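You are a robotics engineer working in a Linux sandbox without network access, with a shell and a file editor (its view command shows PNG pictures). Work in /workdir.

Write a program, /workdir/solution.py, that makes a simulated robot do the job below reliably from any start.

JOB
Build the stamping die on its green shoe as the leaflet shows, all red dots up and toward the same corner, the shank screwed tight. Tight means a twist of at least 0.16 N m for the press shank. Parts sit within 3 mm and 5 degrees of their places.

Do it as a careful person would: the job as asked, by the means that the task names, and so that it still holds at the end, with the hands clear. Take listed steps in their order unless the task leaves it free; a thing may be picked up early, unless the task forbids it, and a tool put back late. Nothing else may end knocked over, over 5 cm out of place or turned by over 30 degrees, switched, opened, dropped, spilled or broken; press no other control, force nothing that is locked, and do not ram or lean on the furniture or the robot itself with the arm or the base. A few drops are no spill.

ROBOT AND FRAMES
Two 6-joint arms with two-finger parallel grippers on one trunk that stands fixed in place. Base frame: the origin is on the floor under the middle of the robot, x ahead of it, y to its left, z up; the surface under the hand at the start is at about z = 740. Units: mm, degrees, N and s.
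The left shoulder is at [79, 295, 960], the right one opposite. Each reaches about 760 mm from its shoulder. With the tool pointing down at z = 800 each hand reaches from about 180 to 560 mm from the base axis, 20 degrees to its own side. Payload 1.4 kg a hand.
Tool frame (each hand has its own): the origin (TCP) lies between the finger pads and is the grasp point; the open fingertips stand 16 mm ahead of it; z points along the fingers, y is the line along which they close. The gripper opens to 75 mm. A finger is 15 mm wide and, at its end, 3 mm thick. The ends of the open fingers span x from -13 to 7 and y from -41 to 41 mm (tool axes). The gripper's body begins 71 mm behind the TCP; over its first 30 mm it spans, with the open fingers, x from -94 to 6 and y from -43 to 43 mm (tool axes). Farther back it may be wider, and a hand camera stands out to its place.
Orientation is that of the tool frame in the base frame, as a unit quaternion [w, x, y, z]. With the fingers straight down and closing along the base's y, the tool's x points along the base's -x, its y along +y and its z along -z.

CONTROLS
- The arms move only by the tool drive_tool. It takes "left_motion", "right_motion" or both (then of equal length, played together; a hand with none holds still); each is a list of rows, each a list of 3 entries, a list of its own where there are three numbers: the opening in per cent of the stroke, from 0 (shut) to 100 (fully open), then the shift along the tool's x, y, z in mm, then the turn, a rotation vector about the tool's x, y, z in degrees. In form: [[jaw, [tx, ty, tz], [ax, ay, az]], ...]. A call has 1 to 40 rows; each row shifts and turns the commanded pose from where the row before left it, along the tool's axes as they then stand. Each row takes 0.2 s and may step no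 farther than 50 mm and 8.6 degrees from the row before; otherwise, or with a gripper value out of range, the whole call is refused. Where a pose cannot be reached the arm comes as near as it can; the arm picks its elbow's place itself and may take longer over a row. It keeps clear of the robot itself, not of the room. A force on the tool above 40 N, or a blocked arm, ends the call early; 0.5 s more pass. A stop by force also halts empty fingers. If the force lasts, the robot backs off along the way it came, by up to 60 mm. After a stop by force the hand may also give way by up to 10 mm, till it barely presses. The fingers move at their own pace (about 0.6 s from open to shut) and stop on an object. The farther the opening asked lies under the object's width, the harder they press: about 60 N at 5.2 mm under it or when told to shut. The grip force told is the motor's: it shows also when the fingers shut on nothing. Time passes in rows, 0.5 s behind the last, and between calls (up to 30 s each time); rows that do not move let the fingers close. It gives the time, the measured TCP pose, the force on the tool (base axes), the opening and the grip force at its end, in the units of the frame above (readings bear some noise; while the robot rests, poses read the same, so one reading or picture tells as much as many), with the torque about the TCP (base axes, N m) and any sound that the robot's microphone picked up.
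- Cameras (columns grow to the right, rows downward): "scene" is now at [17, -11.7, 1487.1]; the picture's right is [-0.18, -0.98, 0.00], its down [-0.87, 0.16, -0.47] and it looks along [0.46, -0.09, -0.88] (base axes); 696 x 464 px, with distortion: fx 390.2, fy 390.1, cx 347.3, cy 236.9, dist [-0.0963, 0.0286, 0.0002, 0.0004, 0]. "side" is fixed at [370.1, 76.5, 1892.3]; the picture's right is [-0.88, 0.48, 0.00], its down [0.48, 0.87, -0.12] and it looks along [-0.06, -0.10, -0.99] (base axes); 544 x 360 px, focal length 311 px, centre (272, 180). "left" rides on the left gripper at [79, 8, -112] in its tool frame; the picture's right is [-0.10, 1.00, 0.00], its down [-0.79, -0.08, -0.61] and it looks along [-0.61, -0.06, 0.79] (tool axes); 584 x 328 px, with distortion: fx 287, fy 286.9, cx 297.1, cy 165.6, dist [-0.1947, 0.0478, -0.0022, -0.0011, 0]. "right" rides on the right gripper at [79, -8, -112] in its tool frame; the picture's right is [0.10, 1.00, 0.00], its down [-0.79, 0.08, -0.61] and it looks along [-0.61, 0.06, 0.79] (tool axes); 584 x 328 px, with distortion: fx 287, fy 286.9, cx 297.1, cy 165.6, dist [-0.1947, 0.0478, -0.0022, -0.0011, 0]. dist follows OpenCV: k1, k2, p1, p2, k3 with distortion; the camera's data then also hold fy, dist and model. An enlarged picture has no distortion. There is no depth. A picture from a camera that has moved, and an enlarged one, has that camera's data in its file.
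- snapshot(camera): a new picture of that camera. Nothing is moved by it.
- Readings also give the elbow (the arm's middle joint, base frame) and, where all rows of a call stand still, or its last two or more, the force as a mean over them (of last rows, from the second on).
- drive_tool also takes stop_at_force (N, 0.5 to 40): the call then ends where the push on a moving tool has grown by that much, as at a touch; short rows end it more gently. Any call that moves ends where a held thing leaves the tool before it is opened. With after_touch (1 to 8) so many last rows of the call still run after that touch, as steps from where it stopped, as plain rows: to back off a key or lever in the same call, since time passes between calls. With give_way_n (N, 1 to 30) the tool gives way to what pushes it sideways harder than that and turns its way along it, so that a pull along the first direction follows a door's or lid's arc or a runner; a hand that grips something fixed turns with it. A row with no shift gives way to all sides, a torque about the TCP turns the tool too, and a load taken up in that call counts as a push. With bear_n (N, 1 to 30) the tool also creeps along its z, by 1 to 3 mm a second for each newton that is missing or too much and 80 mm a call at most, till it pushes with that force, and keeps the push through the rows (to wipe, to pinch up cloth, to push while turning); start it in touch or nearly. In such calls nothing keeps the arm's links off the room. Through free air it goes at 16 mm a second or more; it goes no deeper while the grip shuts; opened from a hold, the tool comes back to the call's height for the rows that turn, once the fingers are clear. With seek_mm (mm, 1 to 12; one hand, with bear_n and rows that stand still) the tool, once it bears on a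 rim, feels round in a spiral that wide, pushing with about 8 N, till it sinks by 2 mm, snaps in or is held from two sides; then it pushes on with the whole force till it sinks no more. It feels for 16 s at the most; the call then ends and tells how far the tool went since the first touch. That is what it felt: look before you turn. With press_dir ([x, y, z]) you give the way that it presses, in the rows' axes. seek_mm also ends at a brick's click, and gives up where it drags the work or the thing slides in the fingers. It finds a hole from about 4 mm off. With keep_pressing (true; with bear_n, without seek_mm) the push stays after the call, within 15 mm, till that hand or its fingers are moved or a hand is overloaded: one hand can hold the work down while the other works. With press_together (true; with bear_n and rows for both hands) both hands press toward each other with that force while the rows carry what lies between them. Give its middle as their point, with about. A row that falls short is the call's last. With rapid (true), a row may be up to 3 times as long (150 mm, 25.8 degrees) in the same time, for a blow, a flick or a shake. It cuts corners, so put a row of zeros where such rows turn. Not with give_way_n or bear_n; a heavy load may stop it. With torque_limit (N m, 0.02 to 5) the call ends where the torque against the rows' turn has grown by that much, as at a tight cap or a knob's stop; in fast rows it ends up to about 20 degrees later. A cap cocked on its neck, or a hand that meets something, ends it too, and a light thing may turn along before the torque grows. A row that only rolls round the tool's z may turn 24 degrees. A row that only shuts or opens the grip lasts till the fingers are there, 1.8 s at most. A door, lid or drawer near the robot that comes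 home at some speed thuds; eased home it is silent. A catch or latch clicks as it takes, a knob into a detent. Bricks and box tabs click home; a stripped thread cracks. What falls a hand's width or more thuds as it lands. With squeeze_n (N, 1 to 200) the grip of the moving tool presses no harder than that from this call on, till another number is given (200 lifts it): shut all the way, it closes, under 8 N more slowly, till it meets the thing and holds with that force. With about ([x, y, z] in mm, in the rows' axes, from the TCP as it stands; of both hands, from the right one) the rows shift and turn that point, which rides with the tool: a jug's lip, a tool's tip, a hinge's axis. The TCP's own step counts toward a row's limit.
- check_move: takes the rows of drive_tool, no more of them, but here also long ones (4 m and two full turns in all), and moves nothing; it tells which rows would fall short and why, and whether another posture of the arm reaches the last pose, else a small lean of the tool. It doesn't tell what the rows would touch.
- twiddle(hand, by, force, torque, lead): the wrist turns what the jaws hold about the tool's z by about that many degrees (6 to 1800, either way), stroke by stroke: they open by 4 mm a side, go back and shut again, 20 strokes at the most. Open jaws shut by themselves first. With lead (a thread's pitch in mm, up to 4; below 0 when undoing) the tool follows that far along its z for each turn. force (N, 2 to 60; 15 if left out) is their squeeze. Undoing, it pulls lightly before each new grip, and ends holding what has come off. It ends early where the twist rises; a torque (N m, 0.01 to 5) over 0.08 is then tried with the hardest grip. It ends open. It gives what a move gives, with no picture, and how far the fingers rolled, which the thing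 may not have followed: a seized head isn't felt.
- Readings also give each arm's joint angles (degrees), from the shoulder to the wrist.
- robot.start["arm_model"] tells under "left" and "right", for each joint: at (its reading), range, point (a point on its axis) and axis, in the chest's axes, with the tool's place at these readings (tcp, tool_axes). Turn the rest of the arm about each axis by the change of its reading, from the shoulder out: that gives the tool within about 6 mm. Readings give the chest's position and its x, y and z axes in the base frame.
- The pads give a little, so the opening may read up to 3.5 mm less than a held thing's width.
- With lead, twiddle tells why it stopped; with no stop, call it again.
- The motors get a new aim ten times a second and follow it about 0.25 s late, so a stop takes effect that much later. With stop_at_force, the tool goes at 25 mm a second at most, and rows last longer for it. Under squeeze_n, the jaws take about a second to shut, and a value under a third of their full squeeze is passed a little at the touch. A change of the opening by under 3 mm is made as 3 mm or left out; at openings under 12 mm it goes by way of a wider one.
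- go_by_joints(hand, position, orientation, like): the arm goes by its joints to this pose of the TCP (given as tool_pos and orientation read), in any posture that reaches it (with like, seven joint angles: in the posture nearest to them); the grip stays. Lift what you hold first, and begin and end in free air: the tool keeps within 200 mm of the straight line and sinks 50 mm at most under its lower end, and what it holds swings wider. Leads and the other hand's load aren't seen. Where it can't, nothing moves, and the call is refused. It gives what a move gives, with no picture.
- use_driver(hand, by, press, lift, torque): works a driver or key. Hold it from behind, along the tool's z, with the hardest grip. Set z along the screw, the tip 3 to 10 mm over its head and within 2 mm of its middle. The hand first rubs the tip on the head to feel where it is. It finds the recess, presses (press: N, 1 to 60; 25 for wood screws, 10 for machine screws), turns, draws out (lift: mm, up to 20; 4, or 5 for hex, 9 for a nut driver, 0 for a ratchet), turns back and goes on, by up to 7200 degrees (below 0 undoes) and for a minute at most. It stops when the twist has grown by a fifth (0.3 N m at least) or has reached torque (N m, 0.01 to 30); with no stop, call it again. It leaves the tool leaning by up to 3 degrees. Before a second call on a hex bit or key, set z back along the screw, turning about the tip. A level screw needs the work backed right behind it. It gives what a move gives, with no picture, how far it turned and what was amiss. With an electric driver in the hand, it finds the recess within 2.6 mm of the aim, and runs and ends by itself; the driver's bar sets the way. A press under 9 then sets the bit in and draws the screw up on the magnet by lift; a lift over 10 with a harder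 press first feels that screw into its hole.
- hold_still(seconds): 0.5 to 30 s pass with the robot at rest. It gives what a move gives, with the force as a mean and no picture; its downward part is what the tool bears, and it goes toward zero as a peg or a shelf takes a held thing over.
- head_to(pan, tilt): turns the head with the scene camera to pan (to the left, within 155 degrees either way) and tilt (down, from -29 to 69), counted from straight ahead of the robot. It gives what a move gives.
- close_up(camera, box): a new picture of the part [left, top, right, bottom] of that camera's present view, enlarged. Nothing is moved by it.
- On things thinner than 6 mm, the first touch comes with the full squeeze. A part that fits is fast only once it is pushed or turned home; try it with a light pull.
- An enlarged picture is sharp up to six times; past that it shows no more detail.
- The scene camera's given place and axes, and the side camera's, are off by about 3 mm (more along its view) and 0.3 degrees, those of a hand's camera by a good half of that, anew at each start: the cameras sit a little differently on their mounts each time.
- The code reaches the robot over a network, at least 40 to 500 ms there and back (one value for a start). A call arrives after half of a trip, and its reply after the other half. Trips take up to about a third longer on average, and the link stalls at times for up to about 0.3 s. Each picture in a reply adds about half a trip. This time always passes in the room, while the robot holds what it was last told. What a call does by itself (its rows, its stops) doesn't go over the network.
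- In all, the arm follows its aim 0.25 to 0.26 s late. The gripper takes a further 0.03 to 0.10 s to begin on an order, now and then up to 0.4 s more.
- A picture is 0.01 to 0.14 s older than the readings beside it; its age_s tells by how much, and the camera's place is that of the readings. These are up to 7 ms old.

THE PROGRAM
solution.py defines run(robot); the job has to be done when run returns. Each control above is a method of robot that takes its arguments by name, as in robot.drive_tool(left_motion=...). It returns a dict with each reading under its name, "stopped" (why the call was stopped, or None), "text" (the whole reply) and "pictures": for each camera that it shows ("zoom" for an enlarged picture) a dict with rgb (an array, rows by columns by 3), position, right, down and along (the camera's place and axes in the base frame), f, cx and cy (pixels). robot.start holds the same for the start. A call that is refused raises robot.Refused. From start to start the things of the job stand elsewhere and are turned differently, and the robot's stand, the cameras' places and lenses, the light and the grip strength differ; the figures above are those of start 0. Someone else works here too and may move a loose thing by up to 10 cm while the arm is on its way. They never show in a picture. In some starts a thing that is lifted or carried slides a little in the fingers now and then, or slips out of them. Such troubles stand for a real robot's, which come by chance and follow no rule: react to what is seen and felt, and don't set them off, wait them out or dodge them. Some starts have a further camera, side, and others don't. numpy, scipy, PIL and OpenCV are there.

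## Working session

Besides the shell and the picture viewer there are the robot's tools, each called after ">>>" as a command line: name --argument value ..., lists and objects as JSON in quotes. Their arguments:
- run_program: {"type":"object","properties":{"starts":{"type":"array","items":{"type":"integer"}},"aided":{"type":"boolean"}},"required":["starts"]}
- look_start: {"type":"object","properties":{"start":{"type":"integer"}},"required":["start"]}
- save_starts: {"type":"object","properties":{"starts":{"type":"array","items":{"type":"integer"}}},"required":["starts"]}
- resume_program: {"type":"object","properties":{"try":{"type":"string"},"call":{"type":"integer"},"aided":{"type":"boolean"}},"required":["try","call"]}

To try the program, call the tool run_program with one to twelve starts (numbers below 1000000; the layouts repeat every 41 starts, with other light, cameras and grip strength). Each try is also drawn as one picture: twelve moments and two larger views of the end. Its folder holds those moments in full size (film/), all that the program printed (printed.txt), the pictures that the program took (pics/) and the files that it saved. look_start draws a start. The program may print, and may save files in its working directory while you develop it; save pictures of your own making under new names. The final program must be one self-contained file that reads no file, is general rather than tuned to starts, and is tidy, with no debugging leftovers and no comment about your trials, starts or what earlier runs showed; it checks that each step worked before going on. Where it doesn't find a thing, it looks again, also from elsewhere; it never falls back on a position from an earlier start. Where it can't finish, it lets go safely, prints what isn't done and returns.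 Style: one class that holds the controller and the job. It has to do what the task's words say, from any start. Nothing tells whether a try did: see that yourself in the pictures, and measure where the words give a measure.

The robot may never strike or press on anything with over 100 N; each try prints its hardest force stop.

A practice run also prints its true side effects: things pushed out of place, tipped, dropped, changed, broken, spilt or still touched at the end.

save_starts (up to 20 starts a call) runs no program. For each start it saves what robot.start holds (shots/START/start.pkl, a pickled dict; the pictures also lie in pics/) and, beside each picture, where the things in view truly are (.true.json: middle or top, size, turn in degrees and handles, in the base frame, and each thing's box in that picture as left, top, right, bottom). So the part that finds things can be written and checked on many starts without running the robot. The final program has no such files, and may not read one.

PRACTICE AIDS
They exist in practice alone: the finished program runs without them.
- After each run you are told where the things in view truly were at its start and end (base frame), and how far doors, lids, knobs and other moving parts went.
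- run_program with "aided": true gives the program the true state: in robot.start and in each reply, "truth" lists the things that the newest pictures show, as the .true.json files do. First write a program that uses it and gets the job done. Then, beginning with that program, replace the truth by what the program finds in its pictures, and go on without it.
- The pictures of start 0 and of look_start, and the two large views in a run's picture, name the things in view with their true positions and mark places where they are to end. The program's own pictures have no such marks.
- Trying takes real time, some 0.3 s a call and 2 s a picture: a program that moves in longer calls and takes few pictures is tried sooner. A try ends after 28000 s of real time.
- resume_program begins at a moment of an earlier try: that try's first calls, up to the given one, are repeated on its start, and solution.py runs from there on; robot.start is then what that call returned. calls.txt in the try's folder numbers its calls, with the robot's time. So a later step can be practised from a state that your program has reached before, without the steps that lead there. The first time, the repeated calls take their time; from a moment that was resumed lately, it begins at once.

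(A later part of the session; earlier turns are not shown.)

```bash
cd /workdir && sed -n 1,420p src/f_builder.py
```

```text
# ------------------------------------------------------------------------------------ job

# Kind, what it is aimed at, its seat there, and how far it goes in from the first touch.
STEPS = [
    ("insert", "shoe", (0, 0, 14), 10),
    ("guide", "shoe", (0, -29, 24), 9),
    ("guide", "shoe", (0, 29, 24), 9),
    ("pillar", "shoe", (-58, 0, 6), 18),
    ("pillar", "shoe", (58, 0, 6), 18),
    ("stripper", "shoe", (0, 0, 38), 80),
    ("spring", "shoe", (-58, 0, 46), 72),
    ("spring", "shoe", (58, 0, 46), 72),
    ("punch plate", "shoe", (0, 0, 78), 40),
    ("round punch", "punch plate", (-16, 0, -37), 49),
    ("square punch", "punch plate", (12, 0, -37), 49),
    ("top plate", "punch plate", (0, 0, 12), 28),
    ("shank", "top plate", (0, 0, 11), 7),
]
IN_FINGERS = spread((0.8, 0.3, 0.8), (0.4, 1.2, 0.4))
SLIPPED = spread((3, 0.4, 3), (0.7, 5, 0.7))
IN_BLOCK = spread((1, 1, 0.1), (0.5, 0.5, 1))
# Where the hands look for what the head can't see: first along the robot's mount, then farther out.
SEARCH_POINTS = [(210, -330), (210, -100), (210, -560), (210, 180), (400, -600), (430, -350), (430, -100),
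                 (430, 200), (620, -500), (620, -250)]
# Where a place is felt for, try by try: shifts along and across the hand camera's line of sight.
NUDGES = [(0, 0), (0, 0), (2, 0), (-2, 0), (0, 0), (0, 2), (0, -2), (3.5, 0), (-3.5, 0)]
GOOD_FIT, FOUND = 0.55, 0.54
ASIDE = 45                              # how far to the side a plate is held while the die under it is measured
PITCH = 1.5
SEATED, TIGHT = 0.15, 0.28              # the twists in N m at which the shank's run-in and its tightening end


class Setback(Exception):
    """A step didn't work out; the scene has to be looked at again."""


class DieBuilder:
    def __init__(self, robot):
        self.robot, self.reply = robot, robot.start
        self.lenses = robot.start["pictures"]
        self.arms = [Arm(name, robot.start) for name in ("right", "left")]
        self.right, self.left = self.arms
        self.things, self.missing, self.failures = [], [], []
        for kind in WAYS:
            self.missing += [Frame(np.eye(4), kind=kind) for _ in range(1 + (kind in ("guide", "pillar", "spring")))]
        named = {thing.kind: thing for thing in self.missing}
        self.shoe, self.shank, self.rest = named["shoe"], named["shank"], named["rest"]
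        self.places = [Place(kind, named[host], seat, depth) for kind, host, seat, depth in STEPS]
        self.stand = Place("shank", self.rest, (0, 0, 3), 7)
        self.square = Place("top plate", self.shoe, (0, 0, 90), 28)
        for part, x in zip(self.missing[-3:], (-75, -25, 25)):
            part.place = Place(part.kind, named["block"], (x, 0, 6), 24)
            part.put(named["block"], part.place.T, IN_BLOCK)
        self.ground = []                     # where things have stood, so where there is table
        self.rest_home = self.rest.middle()
        self.leans = []                      # how far off the top plate was before each straightening
        self.head, self.attempt, self.unsure, self.dropped = None, None, True, False
        self.random = np.random.default_rng(0)
        self.mount = Frame(pose(8 * X), kind="mount")       # as it blocks the view, with a margin
        self.take(robot.start)
        for arm in self.arms:
            arm.aim = arm.q
            arm.camera.T = inv(arm.forward(arm.q)) @ camera_pose(self.lenses[arm.name])

    # ---------------------------------------------------------------- moving

    def take(self, reply):
        self.reply = reply
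        for arm in self.arms:
            arm.read(reply)
        return reply

    def drive(self, arm, rows, **options):
        """Plays rows of shift and turn.  Tells whether they ran to their end."""
        motion = [[arm.jaw / 0.75, list(row[:3]), list(row[3:] / DEG)] for row in rows]
        self.take(self.robot.drive_tool(**{arm.name + "_motion": motion}, **options))
        if self.reply["stopped"]:
            arm.aim = arm.q
        if arm.held and arm.jaw == 0 and arm.gap < arm.width - 5:
            part, arm.held, self.dropped = arm.held, None, True
            self.lose(part)
            raise Setback(f"the {part.kind} slipped out of the fingers")
        if "out of reach" in self.reply["text"] and norm(self.lag(arm)) > 10:
            arm.aim = arm.q
            raise Setback("the arm can't get there")
        return not self.reply["stopped"]

    def set_jaw(self, arm, gap, **options):
        arm.jaw = float(gap)
        self.drive(arm, [np.zeros(6)], **options)

    def follow(self, arm, path, speed, **options):
        """Moves along a dense path of joint readings, easing in and out."""
        poses = arm.forward(path)
        turning = Rotation.from_matrix(poses[1:, :3, :3] @ poses[:-1, :3, :3].transpose(0, 2, 1)).magnitude()
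        effort = np.max([np.linalg.norm(np.diff(poses[:, :3, 3], axis=0), axis=1) / (0.2 * speed),
                         turning / (min(7, speed / 8) * DEG), np.abs(np.diff(path, axis=0)).max(1) / (8 * DEG)], 0)
        progress = np.r_[0, np.cumsum(effort + 1e-6)]
        count = int(np.ceil(progress[-1] + min(3, 2 * progress[-1])))
        pace = np.minimum(np.minimum(np.arange(count), np.arange(count)[::-1]) + 1, 4)
        marks = np.r_[0, np.cumsum(pace)] / pace.sum() * progress[-1]
        poses = arm.forward(np.transpose([np.interp(marks, progress, joint) for joint in path.T]))
        rows = [offset(np.eye(4), step) for step in inv(poses[:-1]) @ poses[1:]]
        arm.aim = path[-1]
        return all(self.drive(arm, rows[k:k + 40], **options) for k in range(0, count, 40))

    def lag(self, arm):
        """How far the tool is from where it was last sent."""
        return arm.tool.T[:3, 3] - arm.placed(arm.aim)[:3, 3]

    def slide(self, arm, goal, speed=60, pressing=False, **options):
        """Moves the tool on a straight line; while it is `pressing`, from where it was last told to be."""
        start = arm.aim if pressing else arm.q
        T = arm.placed(start)
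        step = offset(T, goal)
        path, room = arm.solve(np.array([moved(T, s * step) for s in np.linspace(0, 1, 12)]))
        if room[-1] < -3:
            raise Setback("out of reach")
        return self.follow(arm, path, speed, **options)

    def clearance(self, arm, path, gaps, ignore=(), load=None):
        """For each set of joint readings, the free space round the hand, the forearm and the load.  The space under
        a thing counts as filled."""
        balls = hand_balls(*gaps)
        if load is not None:
            points = apply(load.T, load.shape.edges[::3, :3])
            balls = np.vstack([balls, np.c_[points, np.abs(load.shape.edges[::3, 6]).clip(0, 14)]])
        joints = apply(arm.stand(arm.errors), arm.joints_at(path + arm.errors[:6]))
        forearm = np.stack([joints[:, 2] + s * (joints[:, 1] - joints[:, 2]) for s in (0, 0.2, 0.4, 0.6)], 1)
        points = np.concatenate([apply(arm.placed(path), balls[:, :3]), forearm], 1)
        radii = np.r_[balls[:, 3], np.full(4, 50)]
        free = np.minimum(points[..., 2] - TABLE - radii, 40)
        reach = radii.max() + 40
        least, most = points.min((0, 1)) - reach, points.max((0, 1)) + reach
        for body in self.things:
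            if body is load or body in ignore:
                continue
            low, high = body.extent()
            if (low < most)[:2].all() and (high > least).all():
                probes = np.maximum(points, (-np.inf, -np.inf, low[2]))
                near = (np.abs(probes - (low + high) / 2) - (high - low) / 2).max(-1) - radii < free
                room = body.distance(probes[near]) - np.broadcast_to(radii, near.shape)[near]
                free[near] = np.minimum(free[near], room)
        return np.minimum(free.min(1), arm.off_body(path, balls))

    def lifted(self, arm, q, height):
        """The joint readings with the tool at this height at least, drawn in or out if it has to be."""
        T = arm.placed(q)
        if height <= T[2, 3]:
            return q
        inward = (arm.base - T[:3, 3]) * [1, 1, 0]
        shifts = [inward / norm(inward) * s + Z * (height - T[2, 3]) for s in (0, 15, -15, 30, -30, 60, -60, 100)]
        options, room = arm.solve(np.array([pose(shift) @ T for shift in shifts]))
        options = np.clip(options, *(arm.limits + [4 * DEG, -4 * DEG]).T)
        free = self.clearance(arm, options, (round(arm.gap),), load=arm.held)
        return options[np.argmax(np.minimum(room, 4) + 3 * np.minimum(free, 2))]

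    def travel(self, arm, goal):
        """Goes to these joint readings over the things on the table."""
        gaps = (round(arm.gap), round(max(arm.gap, arm.jaw)))
        floor = min(arm.placed(q)[2, 3] for q in (arm.q, goal))
        best = (-np.inf,)
        for height in np.arange(floor if arm.held else max(floor, TABLE + 160), TABLE + 340, 25):
            corners = [arm.q, self.lifted(arm, arm.q, height), self.lifted(arm, goal, height), goal]
            path = np.vstack([np.linspace(a, b, int(np.abs(b - a).max() / (1.5 * DEG)) + 2)
                              for a, b in zip(corners, corners[1:])])
            free = self.clearance(arm, path, gaps, load=arm.held)
            gone = np.r_[0, np.cumsum(np.linalg.norm(np.diff(arm.placed(path)[:, :3, 3], axis=0), axis=1))]
            near_ends = np.minimum(free[0] + 0.2 * gone, free[-1] + 0.2 * (gone[-1] - gone)) - 2
            wanted = np.minimum(35 if arm.held else 25, near_ends)
            best = max(best, ((free - wanted).min(), path, free), key=lambda option: option[0])
            if best[0] >= 0:
                break
        _, path, free = best
        if free[-1] < -3:
            raise Setback("there is no room for the hand")
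        if not self.follow(arm, path, 170 if arm.held else 220, **(dict(stop_at_force=15) if free.min() < 1 else {})):
            raise Setback("stopped on the way")

    def park(self, arm):
        rest = np.array([85 * arm.side, -10, 25, 70, 0, 0]) * DEG
        if np.abs(arm.q - rest).max() > 4 * DEG:
            self.travel(arm, rest)

    # --------------------------------------------------------------- looking

    def close_up(self, name, rays, most):
        """An enlarged picture of all that lies in these directions from a camera, as x and y over z."""
        lens = self.lenses[name]
        size = np.array(lens["rgb"].shape[1::-1])
        rays = np.clip(rays, -1.4, 1.4)
        square = np.minimum((rays ** 2).sum(1, keepdims=True), 2)
        k1, k2 = lens.get("dist", (0, 0))[:2]
        pixels = rays * (1 + k1 * square + k2 * square ** 2) * lens["f"] + [lens["cx"], lens["cy"]]
        low, high = np.clip(pixels.min(0), 0, size), np.clip(pixels.max(0), 0, size)
        half = size / 2 * np.clip(((high - low) / size).max(), 1 / most, 1)
        middle = np.clip((low + high) / 2, half, size - half)
        box = [int(v) for v in (*(middle - half), *(middle + half))]
        return self.robot.close_up(camera=name, box=box)["pictures"]["zoom"]

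    def overview(self):
        """The head camera's view of the table, put together from enlarged pictures."""
        f, centre = 1000, np.array([1000, 620])
        canvas = np.zeros((1240, 2000, 3), np.uint8)
        for way in itertools.product((-0.62, 0, 0.62), (-0.38, 0, 0.38)):
            tile = self.close_up("scene", way + np.outer((-1, 1), (0.33, 0.21)), 6)
            scale = f / tile["f"]
            warp = np.c_[scale * np.eye(2), centre - scale * np.array([tile["cx"], tile["cy"]])]
            cv2.warpAffine(tile["rgb"], warp, canvas.shape[1::-1], canvas, borderMode=cv2.BORDER_TRANSPARENT)
        picture = dict(rgb=canvas, f=f, cx=centre[0], cy=centre[1])
        self.head = camera_pose(tile)
        return View(picture, Frame(self.head), [self.mount, *self.things])

    def vantage(self, arm, point, height, unlike=0 * Z):
        """Goes to where the hand's camera has a free view of a point from this height, if possible in a direction
        that is not the `unlike` one."""
        poses, rays = [], []
        for yaw, tilt in itertools.product(np.arange(0, 360, 15) * DEG, np.arange(-30, 31, 10) * DEG):
            R = rot(Z * yaw) @ rot(Y * (np.pi + tilt))
            rays.append(R @ (-0.42, 0, 0.91))
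            poses.append(pose(point + rays[-1] * height / rays[-1][2] - R @ LENS, R))
        poses = np.array(poses)
        eyes = apply(poses, LENS[None])[:, 0]
        cost = self.strain(arm, poses, np.full(len(poses), 75), 0, 0, None, room=20)
        cost += 20 * ((eyes[:, 0] < 190) | (poses[:, 2, 3] < TABLE + 130))
        cost += np.abs(arm.solve(poses)[0] - arm.q).max(1) / 6 + 10 * np.maximum(np.dot(rays, unlike) - 0.7, 0)
        for body in self.things:
            if body.distance(point) > 5:
                cost += 3 * body.shape.hides(apply(inv(body.world()), point), apply(inv(body.world()), eyes))
        if cost.min() < 20:
            arm.jaw = 75.0
            self.travel(arm, arm.solve(poses[np.argmin(cost)])[0])
        return cost.min() < 20

    def hand_view(self, arm, points):
        arm.fingers.shape = hand_shape(arm.gap)
        local = apply(inv(arm.camera.world()), points)
        picture = self.close_up(arm.name, local[:, :2] / np.maximum(local[:, 2:], 1), 3)
        return View(picture, arm.camera, [arm.fingers, self.mount, *self.things])

    def find_fingers(self, arm):
        """Measures where the hand's camera sits, by the outline of the open fingers."""
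        view = self.hand_view(arm, apply(arm.tool.T, list(itertools.product((-40, 8), (-50, 50), (-30, 20)))))
        view.blockers, arm.fingers.shape.solids = [], []
        start = arm.camera.T
        if view.search([arm.fingers], arm.camera) < 0.5:
            arm.camera.T = start

    def measure_hold(self, view, part):
        """Fits the held part, also where it has slid or swung in the fingers.  Tells whether it is made out."""
        def weigh():
            seen = view.visible_edges([part])
            possible = not fast or part.place.is_under(part)
            return SimpleNamespace(T=part.T, fit=view.support(seen) * possible, count=len(seen[part]))

        def after_slide(slide):
            part.T, part.cov = pose(slide * down) @ part.seat, SLIPPED
            view.search([part], part)
            return weigh()

        def better(old, others):
            gains = [new.fit * min(1, new.count / max(old.count, 1)) - old.fit for new in others]
            return others[np.argmax(gains)] if max(gains) > (0.15 if old.fit > GOOD_FIT else 0.07) else old

        fast = part.place and part.place.holds_fast(part)
        down, slides = -part.parent.T[2, :3] * [1, 0, 1], np.arange(0, part.shape.sizes[2] / 2, 8)
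        view.refine(view.visible_edges([part]), [part], [part.seat], (4, 3, 3))
        steady = weigh()
        best = better(steady, [after_slide(slide) for slide in (slides if steady.fit < 0.7 else [0])])
        if best.fit < GOOD_FIT + 0.1:
            slips = itertools.product(slides, np.arange(-60, 61, 15) * DEG)
            view.search_among(part, [turn(Y, swing) @ pose(slide * down) @ part.seat for slide, swing in slips])
            best = better(best, [weigh()])
        part.T, part.cov = best.T, IN_FINGERS if best is steady else SLIPPED
        self.note("held", best.fit)
        if best.fit < GOOD_FIT:
            part.T, part.cov = part.seat, IN_FINGERS
            return steady.fit > GOOD_FIT - 0.08
        change = offset(part.seat, part.T)
        if change @ np.linalg.solve(SLIPPED, change) > 16:
            part.seat = part.T
        # The part's size in the picture tells little of its distance, so that rests on how it was gripped.
        information = view.refine(view.visible_edges([part]), [part], [part.seat], (3,))
        ray = apply(part.T, part.shape.middle) - view.camera.T[:3, 3]
        doubt = np.r_[ray * 0.25 / part.shape.sizes[:2].max(), 0, 0, 0]
        keep = np.linalg.inv(np.eye(6) + information @ np.outer(doubt, doubt))
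        pull = np.linalg.solve(part.cov, offset(part.seat, part.T))
        part.T = moved(part.T, np.linalg.solve(keep @ information + np.linalg.inv(part.cov), keep @ pull - pull))
        part.cov, change = IN_FINGERS, offset(part.seat, part.T)
        if change @ np.linalg.solve(IN_FINGERS, change) > 16:
            part.seat = part.T
        return True

    def sees_hold(self, arm):
        return self.measure_hold(self.hand_view(arm, arm.held.corners(20)), arm.held)

    def look(self, arm, subject, focus=None, guesses=()):
        """Measures a thing with all that it stands in or on, the held part and the tool in one picture.
        Returns the view if the thing is made out, near its last pose or one of the `guesses`."""
        arm.expect()
        tool, held, anchor = arm.tool, arm.held, subject.parent or subject
        carry = np.vstack([tool.jacobian(anchor.T[None, :3, 3])[0], np.eye(6)[3:]])
        own, wide = anchor.cov, anchor.cov + carry @ tool.cov @ carry.T
        margin = 4 + 2.5 * np.sqrt(np.diag(wide)[:3].max()) + 15 * (anchor is not subject)
        points = [(focus or subject).corners(margin)] + ([held.corners(4)] if held else [])
        view = self.hand_view(arm, np.vstack(points + [apply(anchor.T @ T, subject.shape.middle) for T in guesses]))
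        if held and not self.measure_hold(view, held):
            raise Setback(f"the {held.kind} can't be made out in the fingers")
        bodies = self.riders(anchor)
        free = [tool, *bodies]
        before = [frame.T for frame in free]
        prior = [frame.T if frame.seat is None else frame.seat for frame in free]
        anchor.cov = wide
        fit = view.search(bodies, anchor)
        anchor.cov = own
        self.note("fit", fit)
        if fit > 0.45 and anchor is not subject:
            fit, expected = view.search([subject], subject, 3), subject.T
            if guesses and (other := view.search_among(subject, guesses)) > fit + 0.08:
                fit, prior[free.index(subject)] = other, subject.T
            else:
                subject.T = expected
        self.note("fit", fit)
        if fit < GOOD_FIT - 0.05:
            for frame, T in zip(free, before):
                frame.T = T
            return None
        information = view.refine(view.visible_edges(bodies), free, prior, (3, 5, 3, 3))
        posterior = np.linalg.inv(information + block_diag(*[np.linalg.inv(frame.cov) for frame in free]))
        arm.learn(posterior[:6, :6])
        k = 6 * free.index(anchor)
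        anchor.cov = posterior[k:k + 6, k:k + 6] + spread((1, 1, 0.03), (0.01, 0.01, 0.5))
        return view

    # ------------------------------------------------------------- surveying

    def find(self, kind):
        return [thing for thing in self.things if thing.kind == kind]

    def riders(self, root):
        """A thing, and then all that stands in or on it."""
        return [root] + [body for body in self.things + self.missing if body.parent is root]

    def lose(self, thing):
        if thing.place:
            thing.place.taken = False
        thing.T, thing.parent, thing.seat, thing.last_seen = thing.world(), None, None, thing.middle()
        for body in self.riders(thing):
            self.things.remove(body)
            self.missing.append(body)

    def regain(self, thing):
        for body in self.riders(thing):
            self.missing.remove(body)
            self.things.append(body)

    def seek(self, view, doubt, wanted, plain=False):
        """Looks for missing things in one picture and returns those that it finds.  A `plain` search takes only what
        rests on the table, away from where a closer look has failed."""
        found = []
        for root in sorted(wanted, key=lambda thing: list(WAYS).index(thing.kind)):
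            if root.parent is not None:
                continue
            bodies, fits, unusual = self.riders(root), [], 0.1 if root.last_seen is None else 0.04
            for tilt in WAYS[root.kind] + ([] if root.last_seen is None else CHANCE_WAYS.get(root.kind, [])):
                if not fits or fits[0][0] < 0.72:
                    fits.append((view.locate(bodies, tilt, doubt) - unusual * bool(fits), root.T))
            score, root.T = max(fits, key=lambda fit: fit[0])
            self.note("seek", root.kind, score, root.middle(), root.T[:3, 2])
            if plain and any(norm(apply(T, root.shape.middle) - root.middle()) < 15 for T in root.refuted):
                continue
            if score < FOUND and not plain and root.last_seen is not None and root.kind in HOLDS:
                score = view.locate_askew(root) - 0.06
                self.note("seek askew", root.kind, score, root.middle(), root.T[:3, 2])
            if score > FOUND:
                root.cov, root.place = ON_TABLE, None
                self.regain(root)
                view.blockers += bodies
                found.append(root)
        return found

    def refute(self, thing):
        thing.refuted.append(thing.world())
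        self.lose(thing)
        raise Setback(f"the {thing.kind} isn't where it was")

    def inspect(self, thing, unlike, rivals=()):
        """Looks at a thing from near by, if possible in a direction that is not the `unlike` one, and takes the best
        of its rival poses.  Returns the direction."""
        arm = self.nearest_arm(thing.middle())
        if not self.vantage(arm, thing.middle(), 200, unlike):
            self.refute(thing)
        if rivals:
            thing.T = self.hand_view(arm, thing.corners(40)).ranked_fits([thing], rivals)[0][1]
        self.sight(arm, thing)
        return unit(thing.middle() - arm.camera.world()[:3, 3])

    def cross_check(self, things, eye):
        """Looks from two more sides at things that were seen askew, since one picture leaves their distance open."""
        for thing in things:
            if thing.askew:
                ray = np.r_[unit(thing.middle() - eye), 0, 0, 0]
                thing.cov = ASKEW + 12 ** 2 * np.outer(ray, ray)
                self.inspect(thing, self.inspect(thing, ray[:3], thing.rivals))

    def any_direction(self):
        return unit(self.random.normal((0, 0, -1.5), 1))

    def survey(self):
        """Sees that each thing is still where it was, and finds those that aren't."""
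        for arm in self.arms:
            self.park(arm)
        view = self.overview()
        for root in [thing for thing in self.things if thing.parent is None]:
            bodies, before, root.cov = self.riders(root), root.T, ASKEW if root.askew else 2 * ON_TABLE
            guests = [Frame(part.place.T, root, kind=part.kind) for part in self.missing
                      if part.place and part.place.parent is root]
            if view.share_in_sight(bodies) > 0.7 and all(view.confirm(bodies + more, 4) < 0.5 for more in ([], guests)):
                root.T = before
```

```bash
cd /workdir && sed -n 420,800p src/f_builder.py
```

```text
                root.T = before
                self.lose(root)
        view.blockers = [self.mount, *self.things]
        self.seek(view, 0, [thing for thing in self.missing if not thing.place], plain=True)
        for part in [thing for thing in self.things if thing.parent and not thing.built_in]:
            if view.support(view.visible_edges([part])) < 0.35:
                self.lose(part)
        for part in [thing for thing in self.missing if thing.place and thing.place.parent in self.things]:
            self.wake(self.right)
            if self.vantage(self.right, part.place.world()[:3, 3] + Z * part.shape.sizes[2] / 2, 230):
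                self.regain(part)
                self.settle(self.right, part, np.arange(3, part.place.depth + 5, 3))
        view.blockers = [self.mount, *self.things]
        self.seek(view, 0, self.missing, plain=True)
        for thing in [thing for thing in self.missing if thing.last_seen is not None]:
            self.search_round(thing.last_seen, min(210 + thing.shape.sizes.max(), 320))
        view.blockers = [self.mount, *self.things]
        self.cross_check(self.seek(view, 0, self.missing), self.head[:3, 3])
        for point in SEARCH_POINTS:
            self.search_round(point, 320)
        for thing in self.missing:
            thing.refuted = []
        self.ground += [thing.corners()[:, :2] for thing in self.things if thing.kind != "leaflet"]

    def search_round(self, point, height):
        """Looks for the missing things with a hand's camera, from this height over a point on the table."""
        if all(thing.kind == "leaflet" for thing in self.missing):
            return
        arm, point = self.nearest_arm(point), np.array([*point[:2], TABLE])
        if not self.vantage(arm, point, height, self.any_direction()):
            return
        view = self.hand_view(arm, point + 0.47 * height * np.array([X, -X, Y, -Y]))
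        found = self.seek(view, spread((2, 2, 6), (1.5, 1.5, 0)), self.missing)
        for thing in found:
            thing.cov = spread((10, 10, 0.2), (0.05, 0.05, 4))
            if not thing.askew and not self.look(arm, thing):
                self.lose(thing)
        self.cross_check(found, arm.camera.world()[:3, 3])

    def nearest_arm(self, point):
        """The arm on this point's side, made ready for work."""
        arm = self.left if point[1] > 0 else self.right
        self.wake(arm)
        return arm

    def wake(self, arm):
        """Makes room for an arm.  Before its first work, it learns its errors by looking at large things, till two
        looks in a row agree."""
        for other in self.arms:
            if other is not arm:
                self.park(other)
        large = [thing for thing in self.things if thing.parent is None and 150 < thing.shape.sizes[0] < 250]
        for thing in 2 * sorted(large, key=lambda thing: norm(thing.middle() - arm.base - 300 * X)):
            if arm.looks < 2 and self.vantage(arm, thing.middle(), 280) and not self.look(arm, thing):
                arm.forget()

    # -------------------------------------------------------------- planning

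    def strain(self, arm, poses, widths, lift, margin, part, careful=True, room=0.6):
        """What it costs to have the tool at each pose and `lift` above it; infinite where it can't be."""
        cost = np.full(len(poses), np.inf)
        tilt = np.arccos(np.clip(-poses[:, 2, 2], -1, 1)) / DEG
        index = np.flatnonzero((tilt < 70) & (np.abs(poses[:, 2, 1]) < 0.4))
        if len(index):
            q, spare = arm.solve(poses[index])
            above, left = arm.solve(raised(poses[index], lift))
            spare = np.minimum(spare, left)
            index, q, above, spare = (column[spare > 2] for column in (index, q, above, spare))
            over_mount = np.clip((190 - apply(poses[index], LENS[None])[:, 0, 0]) / 40, 0, 1)
            cost[index] = (tilt[index] / 40) ** 2 + 3 * np.maximum(1 - spare / 14, 0) ** 2 + over_mount
            for T in self.failures:
                cost[index] += 2 * np.exp(-(((poses[index] - T) / [0.4, 0.4, 0.4, 25]) ** 2).sum((1, 2)))
            for width in set(widths[index]) if careful else ():
                same = widths[index] == width
                gaps = (width, opening(width, margin))
                off_body = np.minimum(*(arm.off_body(path[same], hand_balls(*gaps)) for path in (q, above)))
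                off_body = np.maximum(off_body / 2, off_body - 10) - 1.5
                free = np.minimum(self.clearance(arm, q[same], gaps, [part]), off_body)
                cost[index[same]] += np.where(free > room, 2 * np.maximum(1 - free / 3, 0) ** 2, np.inf)
        return cost

    def grip_costs(self, arm, part, T, lift, margin, careful=True, among=None):
        """For each grip on the part at pose T: its least cost, and the part's like pose that has it."""
        holds, widths = grips(part.kind)[:2]
        alike = T @ np.array(HOLDS[part.kind][1])
        index = np.arange(len(holds)) if among is None else np.flatnonzero(among)
        poses = (alike[None] @ holds[index, None]).reshape(-1, 4, 4)
        costs = np.full((len(holds), len(alike)), np.inf)
        costs[index] = self.strain(arm, poses, np.repeat(widths[index], len(alike)), lift, margin, part,
                                   careful).reshape(-1, len(alike))
        return costs.min(1), alike[costs.argmin(1)]

    def blindness(self, arm, place, T, grip, width):
        """The cost of how little the hand's camera would see of a place, with its part at T in this grip."""
        T = T @ pose(ASIDE * place.covered * Y)
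        bodies, lens = self.riders(place.root()), self.lenses[arm.name]
        fingers = Frame(T @ grip)
        fingers.shape = hand_shape(width)
        blank = dict(lens, rgb=np.ones_like(lens["rgb"]), f=0.93 * lens["f"])
        view = View(blank, Frame(fingers.T @ arm.camera.T), [fingers, Frame(T, kind=place.kind)])
        seen = sum(map(len, view.visible_edges(bodies).values()))
        return 6 * max(0, 1 - seen / min(70, len(bodies[0].shape.edges) / 4)) ** 2

    def plan(self, arm, part, start, goal, place=None):
        """The cheapest way to bring a part from one pose to another, on the table or in a place, in one grip."""
        holds, widths, costs, unseen = grips(part.kind)
        lift = 15 + place.depth if place else 15
        picking, starts = self.grip_costs(arm, part, start, 50, 5)
        placing, goals = self.grip_costs(arm, part, goal, lift, 3, among=np.isfinite(picking))
        total = costs + picking + placing + (10 * unseen if place else 0)
        unchecked = np.full(len(total), place is not None)
        while unchecked[k := np.argmin(total)] and np.isfinite(total[k]):
            total[k] += self.blindness(arm, place, raised(goals[k], lift - 6), holds[k], widths[k])
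            unchecked[k] = False
        return SimpleNamespace(cost=total[k], arm=arm, part=part, grip=holds[k], width=widths[k],
                               start=starts[k], goal=goals[k])

    def standing_room(self, part, poses):
        """For each pose of a part, how far it would be from other things and from the rim of the known table."""
        points = apply(poses, part.shape.edges[::2, :3])
        rim = ConvexHull(np.vstack(self.ground)).equations
        free = np.minimum(25 - (points[..., :2] @ rim[:, :2].T + rim[:, 2]).max((1, 2)), 30)
        for body in self.things:
            low, high = body.extent()
            near = (free > 0) & (points.min(1) < high + 30).all(1) & (points.max(1) > low - 30).all(1)
            if body is not part and near.any():
                free[near] = np.minimum(free[near], body.distance(points[near]).min(1))
        return free

    def free_spots(self, part, count=300):
        """Poses on the table, clear of all other things, in which the part could be set down.  A guide that lies
        on its side need only be turned so far that it tips upright."""
        tipped = [30 * X, -30 * X] if part.kind == "guide" and part.world()[2, 2] < 0.5 else []
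        ways = [part.shape.resting(tilt) for tilt in WAYS[part.kind] + tipped]
        ways = [T for T in ways if -0.3 < T[2, 2] - part.world()[2, 2] < 1.3] or ways[:1]
        draws = self.random.uniform((220, -600, 0), (560, 200, 2 * np.pi), (3000, 3))
        poses = np.array([pose((x, y, 0), rot(Z * yaw)) @ ways[k % len(ways)] for k, (x, y, yaw) in enumerate(draws)])
        return poses[self.standing_room(part, poses) > 15][:count]

    def plan_relay(self, part, place):
        """The cheapest move to a free spot from which the right hand can take the part on to its place."""
        costs, unseen = grips(part.kind)[2:]
        spots, goal = self.free_spots(part), place.world()

        def rough(arm, known):
            among = known <= min(np.sort(known)[min(len(known) - 1, 70)], 99)
            return np.array([(known + self.grip_costs(arm, part, T, 50, 5, False, among)[0]).min() for T in spots])

        placing = self.grip_costs(self.right, part, goal, place.depth + 15, 3)[0]
        onward = rough(self.right, costs + 10 * unseen + placing)
        stuck = 25 - 5 * spots[:, 2, 2]
        options = []
        for arm in self.arms:
            total = rough(arm, costs + self.grip_costs(arm, part, part.world(), 50, 5)[0]) + np.minimum(onward, stuck)
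            total += np.linalg.norm(spots[:, :3, 3] - part.world()[:3, 3], axis=1) / 1000 + 0.5 * (arm is self.left)
            options += [(cost, arm, T) for cost, T in zip(total, spots) if np.isfinite(cost)]
        best = None
        for k, (estimate, arm, T) in enumerate(sorted(options, key=lambda option: option[0])[:25]):
            if best and best.cost < estimate + 0.5 + 0.2 * k:
                break
            plan = self.plan(arm, part, part.world(), T)
            plan.cost += min(self.plan(self.right, part, T, goal, place).cost, 25 - 5 * T[2, 2])
            best = min(best or plan, plan, key=lambda option: option.cost)
        return best

    def plan_drag(self, part):
        """The cheapest short drag over the table to where a part can be gripped properly, if there is one."""
        T, costs = part.world(), grips(part.kind)[2]
        ways = np.repeat([rot(Z * k * 30 * DEG) @ X for k in range(12)], 3, 0) * np.tile([40, 75, 110], 12)[:, None]
        sweeps = np.array([pose(s * way) @ T for way in ways for s in np.linspace(0.2, 1, 5)])
        ways = ways[self.standing_room(part, sweeps).reshape(len(ways), -1).min(1) > 8]
        onward = [min((costs + self.grip_costs(arm, part, pose(way) @ T, 50, 5)[0]).min() for arm in self.arms)
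                  + norm(way) / 100 for way in ways]
        poses, widths, awkward = rough_grips(part)
        options = []
        for arm in self.arms:
            picking = awkward + self.strain(arm, poses, widths, 50, 0, None, room=1.5)
            index = np.argsort(picking)[:60]
            for k in np.argsort(onward)[:8]:
                dragging = [self.strain(arm, pose(share * ways[k]) @ poses[index], widths[index], 50, 0, part)
                            for share in (0.33, 0.67, 1)]
                total = onward[k] + picking[index] + np.mean(dragging, 0)
                best = index[np.argmin(total)]
                options.append(SimpleNamespace(cost=total.min(), arm=arm, part=part, width=widths[best], start=T,
                                               way=ways[k], grip=inv(T) @ poses[best]))
        return min(options, key=lambda option: option.cost, default=None)

    # -------------------------------------------------------------- handling

    def grip_pose(self, plan, height=0):
        return raised(plan.part.world() @ plan.grip, height)

    def feel_to(self, plan, height):
        if not self.slide(plan.arm, self.grip_pose(plan, height), stop_at_force=15) or norm(self.lag(plan.arm)) > 9:
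            raise Setback(f"the hand met something at the {plan.part.kind}")

    def sight(self, arm, part):
        """Looks at a part that is about to be taken, and sees that its dot and its holes are where they should be."""
        view = self.look(arm, part)
        if not view or view.lacks_dot(part) or (part.askew and view.mistakes(part)):
            self.refute(part.parent if part.parent and not self.look(arm, part.parent) else part)
        if part.kind == "guide" and part.parent is None and view.corrects_roll(part):
            raise Setback("the guide lies on another face")

    def reach_for(self, plan):
        """Brings the open fingers down round a part."""
        arm, part = plan.arm, plan.part
        alike = inv(part.world()) @ plan.start
        part.T, part.seat = part.T @ alike, None if part.seat is None else part.seat @ alike
        self.attempt = self.grip_pose(plan)
        rim = part.extent()[1][2] - apply(self.attempt, hand_balls(plan.width)[:6, :3])[:, 2].min()
        arm.expect()
        hover = self.attempt[2, 3] + rim + 15 + 2.5 * np.sqrt(arm.tool.cov[2, 2])
        if self.clearance(arm, arm.solve(raised(self.attempt, hover - self.attempt[2, 3]))[0][None], (75,))[0] > 8:
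            arm.jaw = 75.0
        else:
            self.park(arm)
            self.set_jaw(arm, opening(plan.width, 6))
        self.travel(arm, self.lifted(arm, arm.solve(self.attempt)[0], hover))
        self.sight(arm, part)
        arm.jaw = opening(plan.width, 6)
        for _ in range(3):
            self.feel_to(plan, rim + 6)
            self.sight(arm, part)
            if norm(offset(arm.tool.T, self.grip_pose(plan))[:2]) < 2:
                break
        self.feel_to(plan, 0)

    def grasp(self, plan):
        """Centres the fingers on the part between them and shuts them."""
        arm, part = plan.arm, plan.part
        weights = [0.7, 0.7, 1, 30, 30, 30]
        for _ in range(3):
            if not self.look(arm, part) or norm(offset(arm.tool.T, self.grip_pose(plan)) * weights) < 1.2:
                break
            self.slide(arm, self.grip_pose(plan))
        arm.width = plan.width - 1
        self.set_jaw(arm, 0)
        if abs(arm.gap - arm.width) > 3:
            raise Setback(f"the fingers missed the {part.kind}")
        miss = offset(inv(plan.grip), inv(arm.tool.T) @ part.world()) * [1, 0, 1, 0, 1, 0]
        arm.origin, arm.pickup = copy.copy(part), arm.tool.T
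        if part.place:
            part.place.taken = False
        part.put(arm.tool, moved(inv(plan.grip), miss), IN_FINGERS)
        arm.held, part.askew, part.refuted = part, False, []

    def pick(self, plan):
        self.wake(plan.arm)
        self.reach_for(plan)
        self.grasp(plan)

    def drag(self, plan):
        """Takes a part in a light grip, as it happens to lie, or hooks it by a hole, and draws it over the table."""
        arm = plan.arm
        self.wake(arm)
        self.reach_for(plan)
        self.set_jaw(arm, 0, squeeze_n=20)
        arm.width = arm.gap
        if not plan.width:
            self.lower(arm, 14)
        self.slide(arm, pose(plan.way + (2 if plan.width else -3) * Z) @ arm.tool.T, stop_at_force=25)
        self.set_jaw(arm, plan.width, squeeze_n=200)
        self.slide(arm, raised(arm.tool.T, 35))
        self.lose(plan.part)
        self.unsure = True

    def lift(self, arm):
        """Lifts the gripped part, and puts it back at once if it doesn't come along as it should."""
        part, gripped = arm.held, arm.held.T
        self.slide(arm, raised(arm.tool.T, 40))
        if not self.sees_hold(arm) or np.abs(apply(inv(gripped) @ part.T, part.shape.edges[:, :3])
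                                             - part.shape.edges[:, :3]).max() > 7:
            self.lay_back(arm)
            raise Setback(f"the {part.kind} slid in the fingers")

    def carry(self, arm, goal):
        """Takes the held part to a pose, and sees how it sits in the fingers before it comes down to it."""
        part = arm.held
        T = goal @ inv(part.T)
        self.travel(arm, self.lifted(arm, arm.solve(T)[0], T[2, 3] + part.shape.sizes[2] / 4))
        if not self.sees_hold(arm) or arm.solve(goal @ inv(part.T))[1] < 0:
            raise Setback(f"the {part.kind} has moved in the fingers")
        self.travel(arm, arm.solve(goal @ inv(part.T))[0])

    def let_go(self, arm):
        """Opens the fingers and draws them up off the part."""
        part, arm.held = arm.held, None
        part.T, part.parent, part.seat, part.cov = part.world(), None, None, ON_TABLE
        self.set_jaw(arm, opening(arm.width, 4))
        self.slide(arm, raised(arm.tool.T, 35))

    def lower(self, arm, reach):
        """Goes down by this much at most, till what is held stands on something."""
        floor = arm.tool.T[2, 3] - reach
        for _ in range(4):
            if self.slide(arm, raised(arm.tool.T, floor - arm.tool.T[2, 3]), stop_at_force=6):
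                return
            height = arm.tool.T[2, 3]
            self.slide(arm, raised(arm.tool.T, -3.5))
            if arm.tool.T[2, 3] > height - 1.7 or self.reply[arm.name + "_wrist_force"][2] > 14:
                return

    def set_down(self, arm, goal):
        part = arm.held
        self.carry(arm, raised(goal, 16))
        self.lower(arm, 36)
        self.let_go(arm)
        part.T, part.place = pose((*part.T[:2, 3], goal[2, 3]), goal[:3, :3]), None
        if part.kind == "guide" and goal[2, 2] > 0.5:
            part.T = part.shape.fallen(part.T, UPRIGHT)
        self.sight(arm, part)

    def lay_back(self, arm):
        """From over the spot where it was taken, lowers the held part by feel and lets it go."""
        part, origin = arm.held, arm.origin
        self.lower(arm, arm.tool.T[2, 3] - arm.pickup[2, 3] + 4)
        self.let_go(arm)
        part.T, part.place = origin.T, origin.place
        if origin.parent:
            part.put(origin.parent, origin.T, IN_BLOCK)

    def put_back(self, arm):
        """Frees the hand: a part that is half in stays there, any other goes back to where it came from."""
        part, home = arm.held, arm.origin.place
        if part.place and norm(part.place.error(part)[:3]) < part.place.depth - 1:
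            self.let_go(arm)
            self.lose(part)
        elif home and home.parent in self.things and self.sees_hold(arm):
            arm.origin.place = None
            home.T = nearest_like(part.kind, home.T, arm.origin.T)
            self.approach(arm, home)
            self.enter(arm, home)
            self.push_home(arm, home)
        else:
            self.travel(arm, arm.solve(raised(arm.pickup, 50))[0])
            self.lay_back(arm)

    def wiggle(self, arm, pivot, shift, tilt):
        """Circles the held part in a widening spiral, by shifting it and by tilting it about the pivot."""
        start = arm.placed(arm.aim)
        poses = []
        for k, size in enumerate(np.r_[np.linspace(0, 1, 30), 0.6, 0.3, 0]):
            way = size * np.array([np.cos(k * 0.9), np.sin(k * 0.9), 0])
            poses.append(pose(shift * way) @ turn(way * tilt + Z * size * np.sin(k * 0.55), DEG, pivot) @ start)
        poses = arm.forward(arm.solve(np.array(poses))[0])
        self.drive(arm, [offset(np.eye(4), step) for step in inv(poses[:-1]) @ poses[1:]])

    def misfit(self, arm, place):
        """Looks at the held part and at its place, unless that is covered.  Returns the shift and the turn from
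        the place to the part."""
        if place.covered:
            made_out = self.sees_hold(arm)
        else:
            made_out = self.look(arm, place.parent, place) or self.look(arm, place.root())
        if not made_out:
            raise Setback(f"the {place.kind} can't be made out over its seat")
        self.note("error", place.error(arm.held))
        return place.error(arm.held)

    def over(self, arm, place, height):
        """The pose of the tool that has the held part this high over its place."""
        return raised(place.world(), height) @ inv(arm.held.T)

    def aside(self, arm, place):
        """The shift that takes the held part off a covered place, to the side with more room."""
        shifts = np.outer((-1, 1), place.world()[:3, 1]) * ASIDE * place.covered
        q, room = arm.solve(np.array([pose(1.3 * shift) @ self.over(arm, place, place.depth + 10) for shift in shifts]))
        return shifts[np.argmax(np.minimum(room, self.clearance(arm, q, (round(arm.gap),), load=arm.held)))]

    def sight_place(self, arm, place):
        if not self.look(arm, place.root()):
            raise Setback(f"the {place.root().kind} isn't where it was")

    def approach(self, arm, place):
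        """Carries the held part over its place."""
        self.attempt = self.over(arm, place, 0)
        self.carry(arm, pose(1.3 * self.aside(arm, place)) @ raised(place.world(), place.depth + 15))
        self.sight_place(arm, place)
        arm.held.place = place
```

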